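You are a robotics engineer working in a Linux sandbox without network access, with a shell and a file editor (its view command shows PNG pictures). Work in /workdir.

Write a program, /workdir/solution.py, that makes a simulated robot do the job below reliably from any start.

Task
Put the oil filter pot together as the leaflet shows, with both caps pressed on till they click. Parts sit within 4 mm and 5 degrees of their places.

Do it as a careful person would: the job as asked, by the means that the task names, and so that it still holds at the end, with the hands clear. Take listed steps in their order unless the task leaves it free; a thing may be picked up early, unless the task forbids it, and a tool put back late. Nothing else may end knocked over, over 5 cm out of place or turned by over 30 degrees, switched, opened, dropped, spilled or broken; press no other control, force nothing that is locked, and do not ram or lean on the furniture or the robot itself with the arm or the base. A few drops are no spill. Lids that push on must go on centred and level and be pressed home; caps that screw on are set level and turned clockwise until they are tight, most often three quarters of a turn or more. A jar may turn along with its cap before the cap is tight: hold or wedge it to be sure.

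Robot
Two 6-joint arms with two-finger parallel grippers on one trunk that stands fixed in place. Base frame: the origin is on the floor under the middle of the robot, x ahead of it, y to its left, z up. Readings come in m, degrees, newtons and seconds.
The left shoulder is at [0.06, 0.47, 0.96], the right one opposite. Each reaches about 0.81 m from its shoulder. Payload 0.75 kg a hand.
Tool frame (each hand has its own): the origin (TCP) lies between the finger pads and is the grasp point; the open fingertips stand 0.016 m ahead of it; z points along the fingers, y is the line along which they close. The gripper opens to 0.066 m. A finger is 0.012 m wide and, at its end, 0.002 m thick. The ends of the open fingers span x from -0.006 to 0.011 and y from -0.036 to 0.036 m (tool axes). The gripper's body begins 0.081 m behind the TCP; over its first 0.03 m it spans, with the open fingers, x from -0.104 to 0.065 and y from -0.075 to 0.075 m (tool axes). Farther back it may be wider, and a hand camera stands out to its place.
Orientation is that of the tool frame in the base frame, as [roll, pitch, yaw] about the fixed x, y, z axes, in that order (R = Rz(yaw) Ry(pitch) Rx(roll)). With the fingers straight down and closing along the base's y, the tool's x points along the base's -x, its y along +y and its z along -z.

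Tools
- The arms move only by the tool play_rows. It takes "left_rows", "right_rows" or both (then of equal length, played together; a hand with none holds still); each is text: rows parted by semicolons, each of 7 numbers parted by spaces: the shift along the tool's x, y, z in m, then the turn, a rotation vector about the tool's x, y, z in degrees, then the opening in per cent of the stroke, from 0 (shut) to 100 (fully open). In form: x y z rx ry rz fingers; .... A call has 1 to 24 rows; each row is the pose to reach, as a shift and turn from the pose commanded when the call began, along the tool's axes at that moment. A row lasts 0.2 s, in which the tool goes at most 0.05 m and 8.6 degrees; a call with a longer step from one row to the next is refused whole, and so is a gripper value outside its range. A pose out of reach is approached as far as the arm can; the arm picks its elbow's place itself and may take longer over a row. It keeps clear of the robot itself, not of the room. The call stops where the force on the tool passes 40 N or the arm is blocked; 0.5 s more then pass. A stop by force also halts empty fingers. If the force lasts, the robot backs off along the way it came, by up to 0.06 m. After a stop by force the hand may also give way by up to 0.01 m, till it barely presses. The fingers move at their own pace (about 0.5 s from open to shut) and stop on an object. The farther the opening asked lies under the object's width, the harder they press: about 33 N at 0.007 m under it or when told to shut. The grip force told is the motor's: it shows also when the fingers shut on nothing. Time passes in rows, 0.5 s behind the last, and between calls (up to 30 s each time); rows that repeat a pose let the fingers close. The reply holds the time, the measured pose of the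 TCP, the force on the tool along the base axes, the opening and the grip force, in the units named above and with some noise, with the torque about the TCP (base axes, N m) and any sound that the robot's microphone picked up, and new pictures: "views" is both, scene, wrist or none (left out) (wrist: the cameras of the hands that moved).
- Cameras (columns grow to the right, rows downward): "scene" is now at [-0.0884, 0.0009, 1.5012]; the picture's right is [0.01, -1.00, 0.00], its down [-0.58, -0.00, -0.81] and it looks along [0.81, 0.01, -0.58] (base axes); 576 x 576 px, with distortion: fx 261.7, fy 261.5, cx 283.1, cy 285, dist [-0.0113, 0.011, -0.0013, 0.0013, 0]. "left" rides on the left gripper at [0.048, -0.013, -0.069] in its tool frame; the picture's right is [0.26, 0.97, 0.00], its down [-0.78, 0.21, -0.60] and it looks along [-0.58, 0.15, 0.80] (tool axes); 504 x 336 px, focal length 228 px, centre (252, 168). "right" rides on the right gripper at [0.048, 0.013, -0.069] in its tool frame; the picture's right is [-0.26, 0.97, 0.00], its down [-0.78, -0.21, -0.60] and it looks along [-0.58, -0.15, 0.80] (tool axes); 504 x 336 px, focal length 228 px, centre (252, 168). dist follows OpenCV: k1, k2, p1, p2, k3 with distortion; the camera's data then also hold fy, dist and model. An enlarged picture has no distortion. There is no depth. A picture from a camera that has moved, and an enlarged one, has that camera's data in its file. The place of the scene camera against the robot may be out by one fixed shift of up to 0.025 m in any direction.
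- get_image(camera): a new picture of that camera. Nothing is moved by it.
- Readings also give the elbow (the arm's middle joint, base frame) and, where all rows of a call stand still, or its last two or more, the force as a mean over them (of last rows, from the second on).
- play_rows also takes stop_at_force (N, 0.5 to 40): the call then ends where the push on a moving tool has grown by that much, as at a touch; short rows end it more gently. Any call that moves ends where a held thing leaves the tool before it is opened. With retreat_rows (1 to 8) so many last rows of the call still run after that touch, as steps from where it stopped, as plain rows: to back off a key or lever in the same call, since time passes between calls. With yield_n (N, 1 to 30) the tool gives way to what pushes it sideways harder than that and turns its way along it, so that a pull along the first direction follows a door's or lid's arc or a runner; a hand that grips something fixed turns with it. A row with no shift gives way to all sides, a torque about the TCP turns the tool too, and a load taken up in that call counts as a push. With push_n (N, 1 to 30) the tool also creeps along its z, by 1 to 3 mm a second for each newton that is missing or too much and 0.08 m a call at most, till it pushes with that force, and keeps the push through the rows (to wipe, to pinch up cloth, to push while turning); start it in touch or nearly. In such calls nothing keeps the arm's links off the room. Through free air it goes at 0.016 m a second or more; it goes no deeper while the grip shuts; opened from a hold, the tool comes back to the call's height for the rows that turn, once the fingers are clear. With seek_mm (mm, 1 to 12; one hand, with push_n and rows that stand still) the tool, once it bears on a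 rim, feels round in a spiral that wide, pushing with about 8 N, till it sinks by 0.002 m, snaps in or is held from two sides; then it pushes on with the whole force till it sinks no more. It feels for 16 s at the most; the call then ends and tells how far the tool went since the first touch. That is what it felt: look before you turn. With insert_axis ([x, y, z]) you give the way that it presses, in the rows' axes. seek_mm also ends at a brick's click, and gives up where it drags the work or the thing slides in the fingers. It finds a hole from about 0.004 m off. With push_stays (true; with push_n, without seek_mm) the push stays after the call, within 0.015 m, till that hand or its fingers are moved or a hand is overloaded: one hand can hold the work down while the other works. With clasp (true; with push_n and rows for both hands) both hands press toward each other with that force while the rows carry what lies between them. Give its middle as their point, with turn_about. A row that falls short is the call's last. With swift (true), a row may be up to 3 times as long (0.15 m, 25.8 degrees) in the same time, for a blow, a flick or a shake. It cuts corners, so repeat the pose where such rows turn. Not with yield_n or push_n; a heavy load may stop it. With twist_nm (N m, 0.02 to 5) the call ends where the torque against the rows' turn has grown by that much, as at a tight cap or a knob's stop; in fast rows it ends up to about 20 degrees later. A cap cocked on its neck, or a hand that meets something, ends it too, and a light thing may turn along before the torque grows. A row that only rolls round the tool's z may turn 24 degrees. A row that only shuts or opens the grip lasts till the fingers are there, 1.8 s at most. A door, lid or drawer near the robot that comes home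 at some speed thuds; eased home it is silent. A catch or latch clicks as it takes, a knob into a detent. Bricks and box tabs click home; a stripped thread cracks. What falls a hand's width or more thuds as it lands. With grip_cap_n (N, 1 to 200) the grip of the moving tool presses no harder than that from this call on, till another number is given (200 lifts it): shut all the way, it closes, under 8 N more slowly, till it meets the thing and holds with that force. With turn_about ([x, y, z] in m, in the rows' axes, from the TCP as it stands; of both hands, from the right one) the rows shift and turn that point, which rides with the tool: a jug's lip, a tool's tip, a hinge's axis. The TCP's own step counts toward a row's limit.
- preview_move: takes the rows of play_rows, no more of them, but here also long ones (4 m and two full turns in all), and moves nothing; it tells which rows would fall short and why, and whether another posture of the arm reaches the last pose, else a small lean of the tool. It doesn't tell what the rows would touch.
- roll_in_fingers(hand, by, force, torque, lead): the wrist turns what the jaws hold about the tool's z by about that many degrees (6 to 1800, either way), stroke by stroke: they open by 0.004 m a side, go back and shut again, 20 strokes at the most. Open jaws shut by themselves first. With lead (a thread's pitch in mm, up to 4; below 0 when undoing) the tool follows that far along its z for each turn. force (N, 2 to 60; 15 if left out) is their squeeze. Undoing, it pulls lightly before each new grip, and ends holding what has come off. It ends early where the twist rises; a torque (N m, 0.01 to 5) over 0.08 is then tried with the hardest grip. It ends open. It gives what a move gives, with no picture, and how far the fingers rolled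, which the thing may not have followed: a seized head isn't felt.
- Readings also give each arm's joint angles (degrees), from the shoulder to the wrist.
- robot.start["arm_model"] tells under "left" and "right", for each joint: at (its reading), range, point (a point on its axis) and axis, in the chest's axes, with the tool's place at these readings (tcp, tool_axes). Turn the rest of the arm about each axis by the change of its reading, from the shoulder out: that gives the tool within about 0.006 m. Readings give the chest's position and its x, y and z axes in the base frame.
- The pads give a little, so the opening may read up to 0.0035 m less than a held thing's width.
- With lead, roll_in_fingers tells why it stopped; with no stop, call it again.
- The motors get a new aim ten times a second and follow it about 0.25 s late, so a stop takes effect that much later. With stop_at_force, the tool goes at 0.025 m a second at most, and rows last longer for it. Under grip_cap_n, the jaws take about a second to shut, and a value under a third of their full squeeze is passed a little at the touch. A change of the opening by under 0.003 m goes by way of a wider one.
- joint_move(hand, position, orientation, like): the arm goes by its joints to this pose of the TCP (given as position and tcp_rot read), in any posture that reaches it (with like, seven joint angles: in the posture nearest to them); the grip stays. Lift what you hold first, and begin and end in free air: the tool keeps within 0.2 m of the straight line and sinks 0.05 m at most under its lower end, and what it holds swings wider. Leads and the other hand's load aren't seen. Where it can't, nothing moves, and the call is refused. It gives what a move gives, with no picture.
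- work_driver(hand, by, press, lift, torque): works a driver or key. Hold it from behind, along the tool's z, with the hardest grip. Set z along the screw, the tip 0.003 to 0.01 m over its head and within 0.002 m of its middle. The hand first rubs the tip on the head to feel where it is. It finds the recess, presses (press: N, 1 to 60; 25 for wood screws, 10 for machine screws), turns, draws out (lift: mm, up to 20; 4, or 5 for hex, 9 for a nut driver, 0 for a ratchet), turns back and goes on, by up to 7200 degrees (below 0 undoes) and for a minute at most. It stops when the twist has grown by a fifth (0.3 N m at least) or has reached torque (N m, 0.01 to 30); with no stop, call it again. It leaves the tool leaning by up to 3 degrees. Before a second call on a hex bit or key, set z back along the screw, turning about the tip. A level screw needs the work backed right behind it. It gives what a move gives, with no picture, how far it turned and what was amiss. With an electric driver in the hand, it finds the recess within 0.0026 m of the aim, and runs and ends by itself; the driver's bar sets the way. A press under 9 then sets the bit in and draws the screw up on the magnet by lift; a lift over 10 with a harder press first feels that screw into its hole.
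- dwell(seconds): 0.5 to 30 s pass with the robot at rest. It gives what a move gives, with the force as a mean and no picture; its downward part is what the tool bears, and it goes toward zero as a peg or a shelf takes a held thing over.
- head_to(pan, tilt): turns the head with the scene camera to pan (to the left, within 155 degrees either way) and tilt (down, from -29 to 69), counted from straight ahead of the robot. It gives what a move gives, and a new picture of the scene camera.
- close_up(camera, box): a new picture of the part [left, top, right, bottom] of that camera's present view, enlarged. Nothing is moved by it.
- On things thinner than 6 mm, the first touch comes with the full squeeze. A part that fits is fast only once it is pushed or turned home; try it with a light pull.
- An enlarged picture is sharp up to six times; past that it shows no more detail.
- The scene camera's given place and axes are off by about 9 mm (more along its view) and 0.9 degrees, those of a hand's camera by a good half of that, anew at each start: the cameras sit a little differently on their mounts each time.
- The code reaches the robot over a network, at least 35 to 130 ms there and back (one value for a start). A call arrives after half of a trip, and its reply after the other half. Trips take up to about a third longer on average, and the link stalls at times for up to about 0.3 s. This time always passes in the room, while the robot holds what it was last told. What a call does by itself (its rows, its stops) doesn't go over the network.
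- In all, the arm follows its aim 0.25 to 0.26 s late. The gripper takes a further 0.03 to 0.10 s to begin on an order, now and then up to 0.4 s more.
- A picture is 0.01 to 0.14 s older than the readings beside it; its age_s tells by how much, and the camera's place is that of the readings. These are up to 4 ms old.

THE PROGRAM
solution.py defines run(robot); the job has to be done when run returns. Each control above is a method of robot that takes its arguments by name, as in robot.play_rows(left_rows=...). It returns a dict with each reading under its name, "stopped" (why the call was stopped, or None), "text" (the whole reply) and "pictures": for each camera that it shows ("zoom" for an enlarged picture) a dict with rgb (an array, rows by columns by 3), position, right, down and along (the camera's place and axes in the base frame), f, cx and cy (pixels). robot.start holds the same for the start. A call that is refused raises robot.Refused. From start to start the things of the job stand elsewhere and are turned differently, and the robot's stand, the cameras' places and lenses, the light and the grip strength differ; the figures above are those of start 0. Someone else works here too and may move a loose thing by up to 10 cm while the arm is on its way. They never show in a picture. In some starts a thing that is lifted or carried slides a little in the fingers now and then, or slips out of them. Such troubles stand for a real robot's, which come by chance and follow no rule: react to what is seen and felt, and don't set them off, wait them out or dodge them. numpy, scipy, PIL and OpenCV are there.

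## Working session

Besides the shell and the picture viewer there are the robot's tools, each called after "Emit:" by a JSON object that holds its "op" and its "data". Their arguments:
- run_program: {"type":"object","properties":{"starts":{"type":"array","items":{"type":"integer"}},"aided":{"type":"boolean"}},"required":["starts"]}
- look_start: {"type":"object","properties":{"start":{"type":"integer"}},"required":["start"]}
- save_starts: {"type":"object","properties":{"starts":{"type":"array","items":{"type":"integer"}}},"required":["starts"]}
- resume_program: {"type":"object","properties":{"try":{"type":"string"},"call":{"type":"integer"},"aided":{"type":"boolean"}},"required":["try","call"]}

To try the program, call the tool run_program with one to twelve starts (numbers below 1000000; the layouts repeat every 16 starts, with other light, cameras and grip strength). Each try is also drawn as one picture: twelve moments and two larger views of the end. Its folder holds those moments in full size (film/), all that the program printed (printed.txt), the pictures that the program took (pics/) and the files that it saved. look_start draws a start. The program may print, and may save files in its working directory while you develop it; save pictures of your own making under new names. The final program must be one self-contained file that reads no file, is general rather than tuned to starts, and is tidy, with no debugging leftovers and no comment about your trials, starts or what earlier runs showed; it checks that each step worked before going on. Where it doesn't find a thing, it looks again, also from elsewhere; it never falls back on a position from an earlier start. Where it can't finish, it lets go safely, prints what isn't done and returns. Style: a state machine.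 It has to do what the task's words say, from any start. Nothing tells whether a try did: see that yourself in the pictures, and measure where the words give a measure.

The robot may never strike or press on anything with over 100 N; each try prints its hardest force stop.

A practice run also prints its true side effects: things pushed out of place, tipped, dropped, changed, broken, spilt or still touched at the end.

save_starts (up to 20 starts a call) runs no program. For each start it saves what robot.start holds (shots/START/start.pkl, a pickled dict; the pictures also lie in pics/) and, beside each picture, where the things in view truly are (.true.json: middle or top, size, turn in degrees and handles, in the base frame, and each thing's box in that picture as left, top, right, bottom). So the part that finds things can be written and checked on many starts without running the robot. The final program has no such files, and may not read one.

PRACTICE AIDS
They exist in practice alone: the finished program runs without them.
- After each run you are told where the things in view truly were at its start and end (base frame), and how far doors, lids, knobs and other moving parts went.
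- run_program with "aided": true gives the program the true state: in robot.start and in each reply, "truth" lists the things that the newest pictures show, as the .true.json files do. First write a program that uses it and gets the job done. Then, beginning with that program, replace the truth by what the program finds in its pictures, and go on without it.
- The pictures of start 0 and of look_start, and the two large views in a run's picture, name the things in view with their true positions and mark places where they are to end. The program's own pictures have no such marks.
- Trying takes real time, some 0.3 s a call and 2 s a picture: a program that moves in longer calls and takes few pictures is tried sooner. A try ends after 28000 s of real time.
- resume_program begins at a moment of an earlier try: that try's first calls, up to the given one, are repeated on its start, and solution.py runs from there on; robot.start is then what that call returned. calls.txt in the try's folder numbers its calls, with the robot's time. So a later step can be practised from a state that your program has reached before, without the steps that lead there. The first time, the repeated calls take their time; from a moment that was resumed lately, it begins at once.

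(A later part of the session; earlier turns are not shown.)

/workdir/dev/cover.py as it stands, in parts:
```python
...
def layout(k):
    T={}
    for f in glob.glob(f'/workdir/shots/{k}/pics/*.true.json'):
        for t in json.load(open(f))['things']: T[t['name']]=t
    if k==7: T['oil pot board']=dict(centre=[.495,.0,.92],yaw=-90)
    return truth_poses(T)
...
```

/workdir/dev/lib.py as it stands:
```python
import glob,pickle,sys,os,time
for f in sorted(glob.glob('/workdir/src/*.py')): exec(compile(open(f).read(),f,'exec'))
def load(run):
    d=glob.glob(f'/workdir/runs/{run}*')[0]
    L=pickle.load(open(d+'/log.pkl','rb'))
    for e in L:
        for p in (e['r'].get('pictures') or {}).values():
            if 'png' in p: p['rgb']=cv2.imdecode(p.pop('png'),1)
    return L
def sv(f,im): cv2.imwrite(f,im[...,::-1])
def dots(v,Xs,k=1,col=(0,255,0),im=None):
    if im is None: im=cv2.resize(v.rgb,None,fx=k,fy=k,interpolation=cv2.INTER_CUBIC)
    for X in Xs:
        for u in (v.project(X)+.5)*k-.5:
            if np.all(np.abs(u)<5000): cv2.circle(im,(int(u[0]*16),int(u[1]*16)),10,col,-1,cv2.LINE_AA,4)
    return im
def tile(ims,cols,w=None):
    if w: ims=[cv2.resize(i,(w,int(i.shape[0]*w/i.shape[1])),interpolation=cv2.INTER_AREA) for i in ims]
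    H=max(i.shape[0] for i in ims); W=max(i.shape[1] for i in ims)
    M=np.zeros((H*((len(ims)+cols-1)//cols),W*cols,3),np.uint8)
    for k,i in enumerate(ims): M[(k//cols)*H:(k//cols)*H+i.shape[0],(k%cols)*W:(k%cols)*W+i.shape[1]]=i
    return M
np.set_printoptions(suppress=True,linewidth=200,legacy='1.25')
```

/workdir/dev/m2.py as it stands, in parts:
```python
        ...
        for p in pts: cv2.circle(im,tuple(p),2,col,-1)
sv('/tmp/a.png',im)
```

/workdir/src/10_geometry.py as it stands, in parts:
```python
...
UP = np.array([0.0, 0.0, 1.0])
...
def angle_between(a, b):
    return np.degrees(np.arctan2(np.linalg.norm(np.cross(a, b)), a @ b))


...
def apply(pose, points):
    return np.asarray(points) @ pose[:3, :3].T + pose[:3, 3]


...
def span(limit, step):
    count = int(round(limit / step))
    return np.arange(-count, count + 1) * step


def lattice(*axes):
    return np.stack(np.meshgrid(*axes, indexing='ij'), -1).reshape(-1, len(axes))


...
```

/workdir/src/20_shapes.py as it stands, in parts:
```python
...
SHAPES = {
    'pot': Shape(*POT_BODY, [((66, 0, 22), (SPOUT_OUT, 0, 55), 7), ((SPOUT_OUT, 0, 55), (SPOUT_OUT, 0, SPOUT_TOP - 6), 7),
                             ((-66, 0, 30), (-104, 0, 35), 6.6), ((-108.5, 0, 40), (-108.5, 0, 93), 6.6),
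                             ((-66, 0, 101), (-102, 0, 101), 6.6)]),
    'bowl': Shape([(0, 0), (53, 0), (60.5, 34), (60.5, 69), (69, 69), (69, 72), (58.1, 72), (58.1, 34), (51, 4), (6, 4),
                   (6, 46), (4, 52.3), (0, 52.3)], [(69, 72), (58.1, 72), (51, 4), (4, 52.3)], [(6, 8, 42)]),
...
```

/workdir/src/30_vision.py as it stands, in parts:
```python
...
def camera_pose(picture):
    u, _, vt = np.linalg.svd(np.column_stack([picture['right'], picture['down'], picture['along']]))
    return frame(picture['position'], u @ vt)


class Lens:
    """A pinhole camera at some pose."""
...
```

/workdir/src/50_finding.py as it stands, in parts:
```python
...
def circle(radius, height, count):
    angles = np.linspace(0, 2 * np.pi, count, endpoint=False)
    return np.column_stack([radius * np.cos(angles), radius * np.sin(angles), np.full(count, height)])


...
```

```bash
cd /workdir; cat dev/cover.py | head -60; cat dev/s3.py dev/s4.py; cat dev/e5.py; cat dev/m4.py
```

```text
from lib import *
import json
NAMES={'pot':'oil filter pot','bowl':'filter bowl','support disc':'support disc','felt ring':'felt filter ring','cartridge':'charcoal cartridge','clamp cap':'clamp cap','strainer':'mesh strainer','lid':'oil pot lid','spout cap':'spout cap','board':'oil pot board'}
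def truth_poses(T):
    out={}
    for n,t in NAMES.items():
        if t not in T: continue
        t=T[t]; c=np.array(t['centre'])
        if n=='board': out[n]=frame([*c[:2],BOARD_Z],about_z(t['yaw']+90)); continue
        R=np.eye(3)
        if n=='pot': R=about_z(t['yaw']+180); c=c+R[:,0]*.0023
        if t['tilt']:
            bx=T['oil pot board']['centre'][0] if 'oil pot board' in T else T['oil filter pot']['centre'][0]
            R=about_y(t['tilt']*np.sign(c[0]-bx)); out[n]=frame(c-R[:,2]*SHAPES[n].height/2,R)
        else: out[n]=frame([*c[:2],t['foot_top_z'][0]],R)
    return out
def layout(k):
    T={}
    for f in glob.glob(f'/workdir/shots/{k}/pics/*.true.json'):
        for t in json.load(open(f))['things']: T[t['name']]=t
    if k==7: T['oil pot board']=dict(centre=[.495,.0,.92],yaw=-90)
    return truth_poses(T)
if __name__=='__main__':
    class Rb: start=load('008_start9')[0]['r']
    LY=[layout(k) for k in range(16)]; rng=np.random.default_rng(0)
    for side,names,count in (('left',('pot','bowl'),5),('right',('pot','strainer','lid'),4)):
        h=Hand(Rb,side); pic=Rb.start['pictures'][side]; v=h.view_of(pic,STROKE)
        cands=[]
        while len(cands)<260:
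            p=np.array([rng.uniform(.28,.58),rng.uniform(.05,.65) if side=='left' else rng.uniform(-.3,.0),rng.uniform(1.14,1.22)]).round(2); az=int(rng.integers(-18,18)*10); le=int(rng.integers(-5,7)*5)
            P=frame(p,tool_rotation(az,le)); j=h.joints_for(P)
            if h.leeway(P)>8 and abs(j[5])<150 and (side=='left' or p[1]>-.24 or p[2]>1.2): cands.append((*p,az,le))
        cells=[];big=[]
        for c in cands:
            v.pose=frame(c[:3],tool_rotation(*c[3:]))@h.mount; a=[];b=[]
            for Ly in LY:
                B=Ly['board']; g=apply(B,lattice(span(.13,.043),np.arange(-.08,.46,.045),[.005])); g=g[(g[:,1]>.04)&(np.linalg.norm((g-Ly['pot'][:3,3])[:,:2],axis=1)>.1)&(np.linalg.norm((g-Ly['bowl'][:3,3])[:,:2],axis=1)>.11)]
                if side=='left':
                    ok=unhidden(v,g,[(SHAPES[n],Ly[n]) for n in('pot','bowl')])&(np.linalg.norm(g-v.eye,axis=1)<.45)
                    for d in ((.02,0,0),(-.02,0,0),(0,.02,0),(0,-.02,0)): ok&=v.shows(v.project(g+d))
                    a.append(ok)
                for n in names:
                    S=SHAPES[n]; X=apply(Ly[n],circle(*S.rims[0],16)); b.append(v.shows(v.project(X)).mean()>.7 and np.linalg.norm(X.mean(0)-v.eye)<.45)
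            cells.append(np.concatenate(a) if a else np.zeros(1)); big.append(b)
        cells=np.array(cells,float);big=np.array(big,float)
        def val(s): c=cells[s].sum(0);b=big[s].sum(0); return (1-.2**c).mean()*2+(1-.45**b).mean()
        best=None
        for t in range(6):
            s=list(rng.integers(0,len(cands),count))
            for it in range(3):
                for i in range(count): s[i]=max(range(len(cands)),key=lambda j:val(s[:i]+[j]+s[i+1:])-(j in s[:i]+s[i+1:]))
            if best is None or val(s)>val(best): best=s
        print(side,val(best),(cells[best].sum(0)>0).mean(),(cells[best].sum(0)>1).mean(),[np.bincount(b.astype(int)) for b in big[best].sum(0).reshape(16,-1).T])
        for i in best: print('  ',cands[i],h.joints_for(frame(cands[i][:3],tool_rotation(*cands[i][3:]))).round(),big[i].reshape(16,-1).mean(0).round(1))
from cover import *
def pic(e): return list(e['r']['pictures'].values())[0]
def dataset(run):
    L=load(run)
    class R: start=L[0]['r']
    A={h:Hand(R,h) for h in ('left','right')}
    for h,a in A.items():
        for i,e in enumerate([e for e in L if e['tag']=='fingers' and e['kw'].get('camera')==h]): a.find_fingers(a.view_of(pic(e),STROKE),i>0)
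    V=[A[e['kw']['camera']].view_of(pic(e),STROKE) for e in L if e['tag']=='survey' and e['name']=='get_image']
    k=int(glob.glob(f'/workdir/runs/{run}*')[0].split('start')[1])
    return A,V,layout(k%16)
if __name__=='__main__':
  for run in sys.argv[1:]:
    A,V,T=dataset(run); t0=time.time()
    S=[s for v in V for n in LARGE for s in rough_sightings(v,n)]
    print(run,time.time()-t0)
    for n in LARGE:
        print(n,[(V.index(s.view),round(s.score,2),int(np.linalg.norm(s.pose[:3,3]-T[n][:3,3])*1000)) for s in S if s.name==n])
    stands=[]
    for n in LARGE:
        g={}
        for s in sorted(S,key=lambda s:s.score):
            if s.name==n and np.linalg.norm(s.pose[:3,3]-T[n][:3,3])<.05: g[s.view]=s
        stands.append(list(g.values()))
    t0=time.time(); P=calibrate(list(A.values()),stands); print(time.time()-t0)
    for v in V: v.pose=v.hand.true_pose(v.joints)@v.hand.mount
    for a in A.values(): print(a.errors[:6].round(1),(a.errors[6:]*1000).round(1))
    for n,p,g in zip(LARGE,P,stands):
        print(n,((p-T[n][:3,3])*1000).round(1),[(*((s.pose[:3,3]-p)*1000).round().astype(int),round(angle_between(s.pose[:3,2],UP),1)) for s in g])
from s3 import *
for run in sys.argv[1:]:
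    A,V,T=dataset(run); t0=time.time(); S=Scene(list(A.values()))
    print(run,S.find_large(V),'%.1f'%(time.time()-t0)); t0=time.time()
    sc=S.find_spout(V); print(' spout',round(bearing(S.poses['pot'][:3,0])),round(bearing(T['pot'][:3,0])),sc.max().round(2),np.roll(sc,-sc.argmax())[10:-10].max().round(2),'%.1f'%(time.time()-t0)); t0=time.time()
    S.find_board(V); print(' board',((S.board-T['board'])[:3,3]*1000).round(),round(bearing(S.board[:3,0]),1),round(bearing(T['board'][:3,0]),1),'%.1f'%(time.time()-t0)); t0=time.time()
    print(' ',[(n,((S.place(n)-T[n][:3,3])*1000).round()[:2]) for n in LARGE])
    VL=[v for v in V if v.hand.side=='left']
    W=np.median([c for c in map(S.board_colour,VL) if c is not None],0); print(W)
    for n in SMALL:
        print(' ',n,'tilt',round(angle_between(T[n][:3,2],UP)),T[n][:3,3].round(3))
        for k,v in enumerate(VL):
            row=[]
            for f in sorted(S.candidates(v,n),key=lambda f:-f.support*f.seen**.5):
                d=np.linalg.norm(f.pose[:3,3]-T[n][:3,3]); p=paint_of(v,n,f.pose,S.others())
                which=[m for m in SMALL if np.linalg.norm(f.pose[:3,3]-T[m][:3,3])<.025]
                if p and (f.support>.6 or d<.012) and f.seen>.4 and not any(np.linalg.norm(f.pose[:3,3]-q)<.01 for q,_ in row) and (not which or which==[n]): row.append((f.pose[:3,3],'%s%.2f/%.1f t%d %s %.2f'%('*%d '%(d*1000) if d<.025 else '',f.support,f.seen,angle_between(f.pose[:3,2],UP),(p[0]/W).round(2),p[1])))
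            if row: print('     ',k,' | '.join(r for _,r in row))
    print('%.1f'%(time.time()-t0))

def run(robot):
    L = Hand(robot, 'left')
    P = frame((0.44, 0.2, 1.12), tool_rotation(-40, 15))
    L.swing(L.joints_for(P))
    def note(tag):
        r = L.reply; robot.log[-1]['aim'] = L.aim.copy(); robot.log[-1]['tag'] = tag
    note('arrive')
    for k in range(3): L.play([L.aim] * 2); note('hold')
    for ax in range(3):
        for s in [1] * 7 + [-1] * 12 + [1] * 5:
            L.play([shifted(L.aim, np.eye(3)[ax] * s * 0.0015)] * 2); note(f'step{ax}')
    for k in range(3):
        L.slide(shifted(P, [0.03 * (k - 1), 0.02, 0.03])); L.slide(P); note('come')
        for i in range(6):
            e = L.reading
            L.play([frame(L.aim[:3, 3] + P[:3, 3] - e[:3, 3], P[:3, :3] @ e[:3, :3].T @ L.aim[:3, :3])] * 2); note('settle')
    Q = frame((0.44, 0.47, 0.99), tool_rotation(-10, 10))
    L.opening = 0.0
    L.swing(L.joints_for(raised(Q, 0.12))); L.slide(Q); note('over')
    for f in (2, 4, 7):
        L.slide(raised(Q, 0.04)); note('up')
        st = L.slide(Q, 0.025, stop_at_force=f); note(f'free{f}')
    L.slide(Q)
    for k in range(24):
        L.play([raised(L.aim, -0.003 if k else -0.025)] * 3); note('press')
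        if L.reply['left_ft_force'][2] > 30 or L.reply['stopped']: break
    L.slide(Q); note('up')
    L.slide(raised(Q, -0.07), 0.025, stop_at_force=6); note('guarded')
    for k in range(2): L.play([L.aim] * 3); note('after')
    for n in (5, 12):
        L.play([L.aim] * 10, push_n=n); note(f'push{n}')
        L.play([L.aim] * 3); note('after')
    L.slide(raised(Q, 0.1))
from lib import *
for run in ['008_start0']:
    L=load(run)
    class R: start=L[0]['r']
    for h in ('left','right'):
        a=Hand(R,h); aim=a.reading; D=[]
        for e in L:
            rows=e['kw'].get(h+'_rows')
            if not rows: continue
            W=[aim]+[aim@frame(r[:3],turn(r[3:6])) for r in [np.array(x.split(),float) for x in rows.split(';')]]; aim=W[-1]; a.reply=e['r']
            j=np.array(e['r'][h+'_joint angles'])
            print(h,len(W),'q',a.solve(aim).round(),'dq',(a.solve(aim)-a.solve(a.reading)).round(1),'j3',j[2],'dpos',((a.reading-aim)[:3,3]*1000).round(),'drot',turn_vector(a.reading[:3,:3]@aim[:3,:3].T).round(1))
```

View /workdir/start0/pics/000_scene.png

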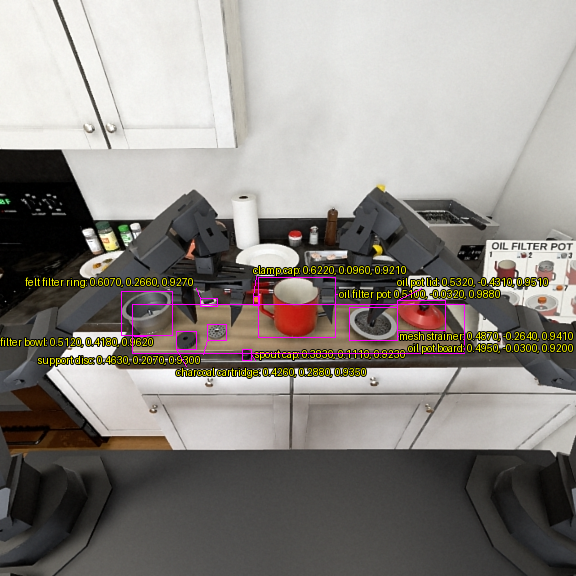

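```bash
cd /workdir && ls pics | head -80; ls runs; ls runs/009_start11/pics | head -80; cat shots/0/pics/000_scene.true.json | head -c 2500
```

```text
002_start1
003_start0
004_start11
005_start3
006_start11
007_start0
008_start0
008_start10
008_start13
008_start9
009_start11
010_start14
000_left.json
000_left.png
000_right.json
000_right.png
000_scene.json
000_scene.png
002_left.json
002_left.png
003_zoom.json
003_zoom.png
006_right.json
006_right.png
007_zoom.json
007_zoom.png
009_left.json
009_left.png
011_left.json
011_left.png
014_left.json
014_left.png
018_zoom.json
018_zoom.png
020_zoom.json
020_zoom.png
024_zoom.json
024_zoom.png
025_zoom.json
025_zoom.png
030_zoom.json
030_zoom.png
031_zoom.json
031_zoom.png
037_zoom.json
037_zoom.png
042_zoom.json
042_zoom.png
043_zoom.json
043_zoom.png
048_zoom.json
048_zoom.png
054_zoom.json
054_zoom.png
059_zoom.json
059_zoom.png
060_zoom.json
060_zoom.png
065_zoom.json
065_zoom.png
072_zoom.json
072_zoom.png
073_zoom.json
073_zoom.png
078_zoom.json
078_zoom.png
079_zoom.json
079_zoom.png
083_zoom.json
083_zoom.png
093_zoom.json
093_zoom.png
098_zoom.json
098_zoom.png
099_zoom.json
099_zoom.png
103_zoom.json
103_zoom.png
108_zoom.json
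108_zoom.png
113_zoom.json
113_zoom.png
{"time_s": 0.0, "things": [{"name": "oil filter pot", "centre": [0.51, -0.032, 0.988], "size": [0.23, 0.132, 0.125], "yaw": -90.0, "tilt": 0, "foot_top_z": [0.926, 1.051], "box": [258, 277, 335, 337]}, {"name": "filter bowl", "centre": [0.512, 0.418, 0.962], "size": [0.138, 0.138, 0.072], "yaw": -85.0, "tilt": 0, "foot_top_z": [0.926, 0.998], "box": [121, 291, 172, 335]}, {"name": "support disc", "centre": [0.463, 0.207, 0.93], "size": [0.054, 0.054, 0.009], "yaw": 103.0, "tilt": 0, "foot_top_z": [0.926, 0.935], "box": [207, 324, 226, 340]}, {"name": "felt filter ring", "centre": [0.607, 0.266, 0.927], "size": [0.054, 0.054, 0.01], "yaw": 147.0, "tilt": 18, "foot_top_z": [0.911, 0.944], "box": [200, 298, 217, 306]}, {"name": "charcoal cartridge", "centre": [0.426, 0.288, 0.935], "size": [0.054, 0.054, 0.018], "yaw": -113.0, "tilt": 0, "foot_top_z": [0.926, 0.944], "box": [176, 331, 196, 349]}, {"name": "mesh strainer", "centre": [0.487, -0.264, 0.941], "size": [0.138, 0.138, 0.03], "yaw": -175.0, "tilt": 0, "foot_top_z": [0.926, 0.956], "box": [349, 307, 397, 340]}, {"name": "oil pot lid", "centre": [0.532, -0.431, 0.951], "size": [0.138, 0.138, 0.051], "yaw": 97.0, "tilt": 0, "foot_top_z": [0.926, 0.977], "box": [397, 300, 445, 330]}, {"name": "clamp cap", "centre": [0.622, 0.096, 0.921], "size": [0.034, 0.034, 0.014], "yaw": 101.0, "tilt": 0, "foot_top_z": [0.914, 0.928], "box": [253, 296, 259, 305]}, {"name": "spout cap", "centre": [0.383, 0.111, 0.923], "size": [0.023, 0.023, 0.018], "yaw": 38.0, "tilt": 0, "foot_top_z": [0.914, 0.932], "box": [242, 349, 251, 360]}, {"name": "oil pot board", "centre": [0.495, -0.03, 0.92], "size": [0.94, 0.2, 0.012], "yaw": -90.0, "tilt": 0, "foot_top_z": [0.914, 0.926], "box": [132, 304, 464,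 353]}]}
```

```bash
cd /workdir && python3 - <<'E'
import sys; sys.path.insert(0,'dev')
from lib import *
L=load('009_start11')
ims=[]
for i,e in enumerate(L):
    for c,p in (e['r'].get('pictures') or {}).items():
        if c=='zoom':
            im=p['rgb'].copy(); cv2.putText(im,f"{i} {e['tag']}",(5,20),0,.6,(0,255,0),2); ims.append(im)
print(len(ims),ims[0].shape)
sv('/tmp/a.png',tile(ims[2:22],5,380))
E
ls runs/002_start1/pics runs/003_start0/pics runs/004_start11/pics | head -60; ls /tmp/*.png | head -80
```

```text
27 (336, 504, 3)
runs/002_start1/pics:
000_left.json
000_left.png
000_right.json
000_right.png
000_scene.json
000_scene.png

runs/003_start0/pics:
000_left.json
000_left.png
000_right.json
000_right.png
000_scene.json
000_scene.png
001_scene.json
001_scene.png
002_zoom.json
002_zoom.png

runs/004_start11/pics:
000_left.json
000_left.png
000_right.json
000_right.png
000_scene.json
000_scene.png
004_scene.json
004_scene.png
005_zoom.json
005_zoom.png
006_zoom.json
006_zoom.png
007_zoom.json
007_zoom.png
008_scene.json
008_scene.png
009_zoom.json
009_zoom.png
010_zoom.json
010_zoom.png
011_zoom.json
011_zoom.png
012_zoom.json
012_zoom.png
013_zoom.json
013_zoom.png
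/tmp/a.png
/tmp/b.png
```

View /tmp/a.png

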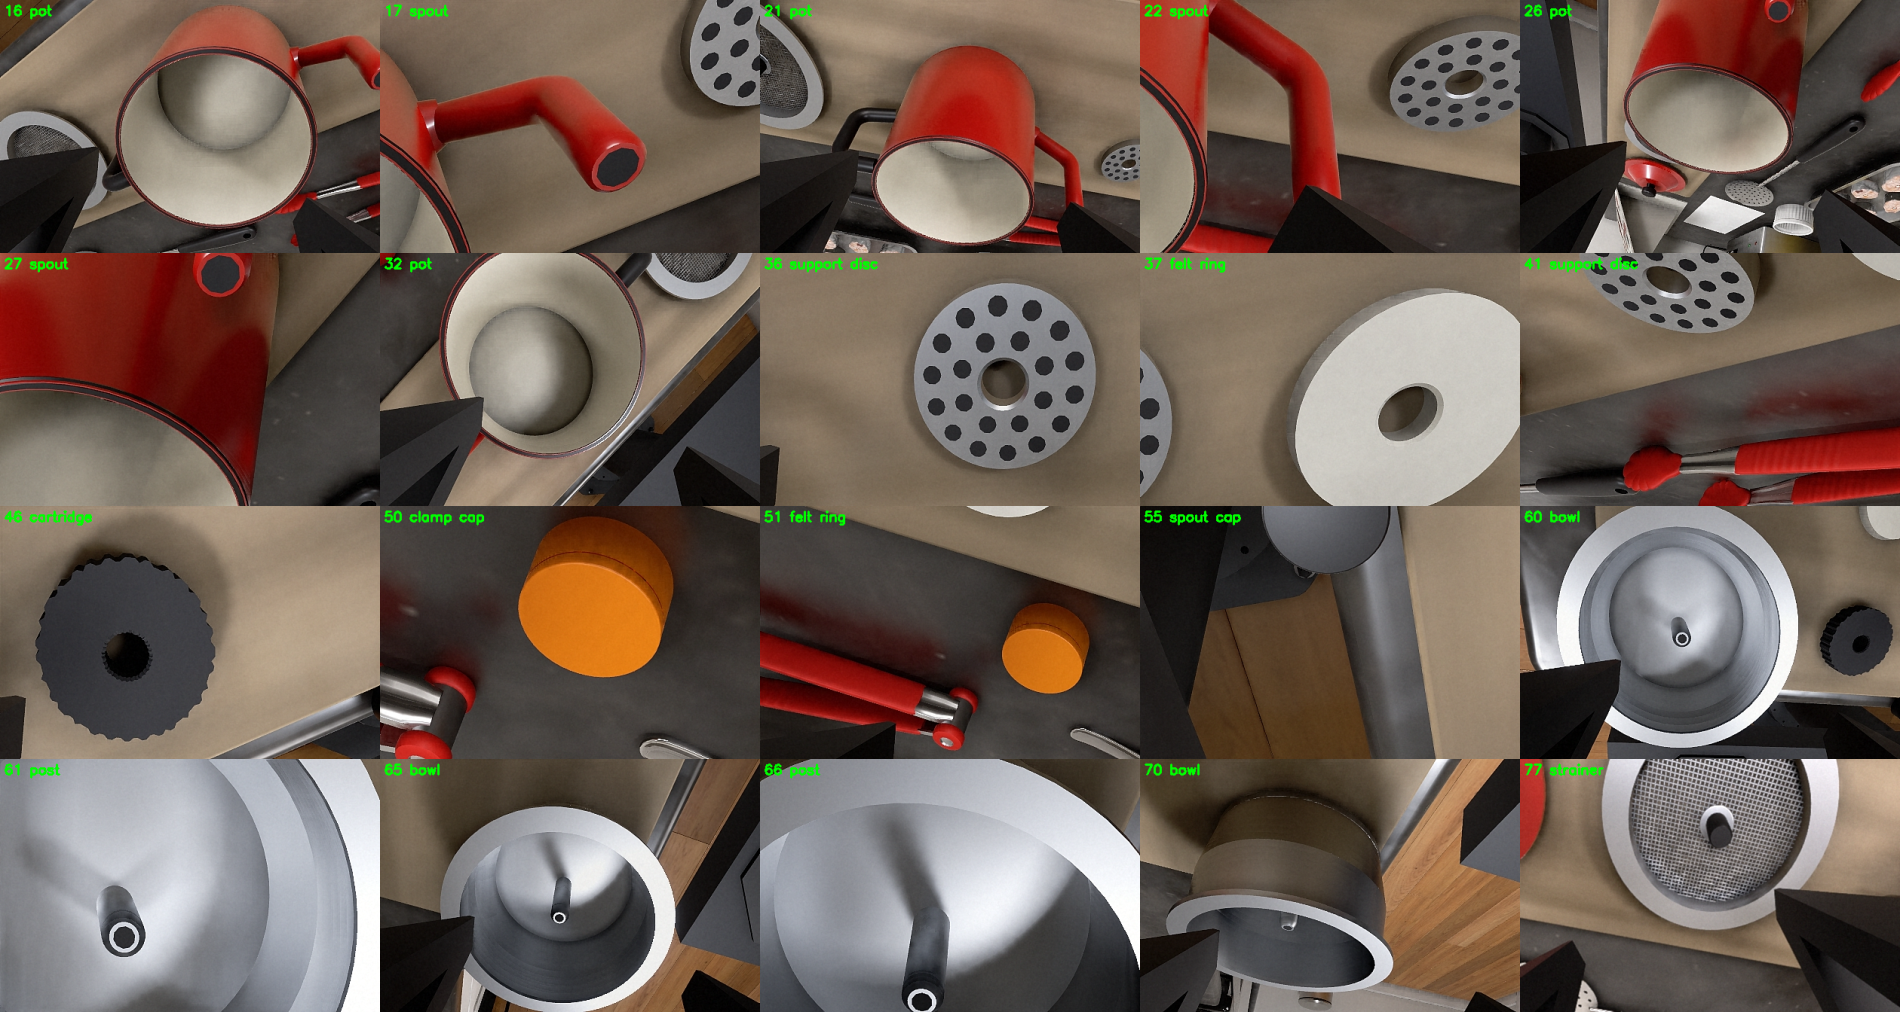

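```bash
cd /workdir && cat > dev/top.py <<'E'
from cover import *
COL={'pot':(220,0,0),'bowl':(150,150,160),'support disc':(90,120,200),'felt ring':(255,255,255),'cartridge':(20,20,20),'clamp cap':(255,140,0),'strainer':(0,160,160),'lid':(255,90,90),'spout cap':(160,0,160)}
def draw(Ly,title='',S=470):
    im=np.full((int(.5*S),int(1.25*S),3),100,np.uint8)
    px=lambda p:(int((.68-p[1])*S),int((.75-p[0])*S))
    cv2.fillPoly(im,[np.array([px(p) for p in apply(Ly['board'],[(.1,.47,0),(.1,-.47,0),(-.1,-.47,0),(-.1,.47,0)])])],(190,160,120))
    for y in(.47,-.47):
        for r in(.58,.68): cv2.circle(im,px((.06,y)),int(r*S),(0,255,0) if r<.6 else (255,255,0),1)
    for n,P in Ly.items():
        if n=='board': continue
        cv2.circle(im,px(P[:3,3]),int(SHAPES[n].radius*S),COL[n],-1)
        if n=='pot':
            cv2.line(im,px(P[:3,3]),px(apply(P,[.112,0,0])),COL[n],6); cv2.line(im,px(apply(P,[-.066,0,0])),px(apply(P,[-.115,0,0])),(0,0,0),6)
        t=angle_between(P[:3,2],UP)
        if t>3: cv2.putText(im,'%d'%t,px(P[:3,3]),0,.4,(0,255,0),1)
    cv2.putText(im,title,(4,16),0,.55,(255,255,0),1)
    return im
if __name__=='__main__':
    sv('/tmp/a.png',tile([draw(layout(k),'L%d bx %.3f n%d'%(k,layout(k)['board'][0,3],len(layout(k)))) for k in range(16)],3))
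E
cd dev && python3 top.py
```

```text
(no output)
```

View /tmp/a.png

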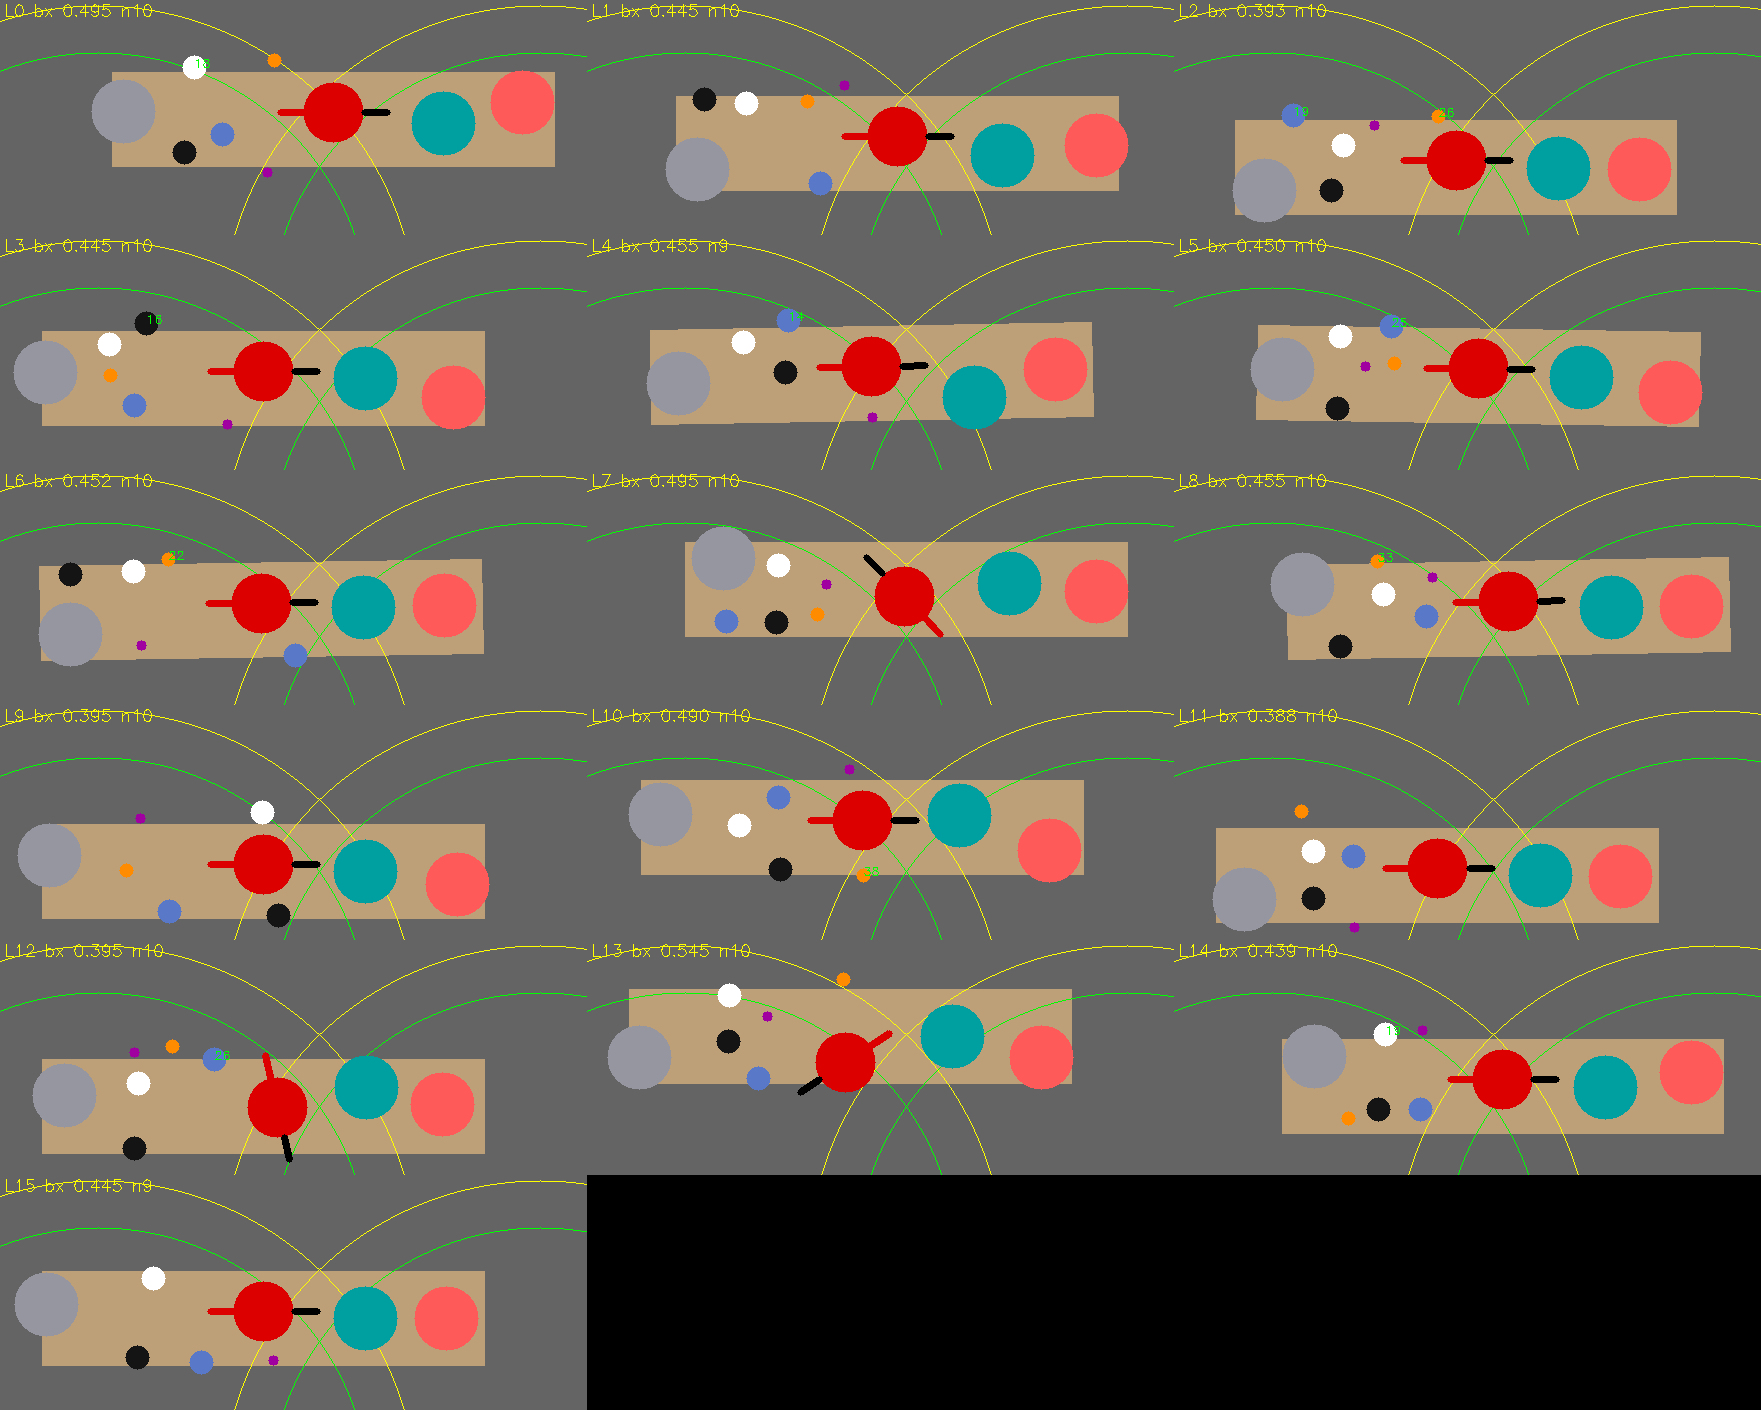

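```bash
cd /workdir
cd dev && python3 - <<'E'
from cover import *
ims=[]
for k in (0,1,3,5,7,9,11,12,13,14,15,2):
    S=pickle.load(open(f'/workdir/shots/{k}/start.pkl','rb')); p=S['pictures']['scene']; Ly=layout(k)
    ln=Lens(p['f'],(p['cx'],p['cy']),p['rgb'].shape[1::-1],camera_pose(p)); ln.rgb=p['rgb']
    im=dots(ln,[apply(Ly['board'],lattice(span(.2,.05),[-.47,-.55,-.65],[-.012]))],1)
    im=dots(ln,[apply(Ly['board'],lattice([.0],[-.55],np.arange(0,.27,.05)))],1,(255,0,255),im)
    h,w=im.shape[:2]; ims.append(cv2.resize(im[h//5:h*4//5,w//2:],(400,440)))
sv('/tmp/a.png',tile(ims,4))
E
```

```text
(no output)
```

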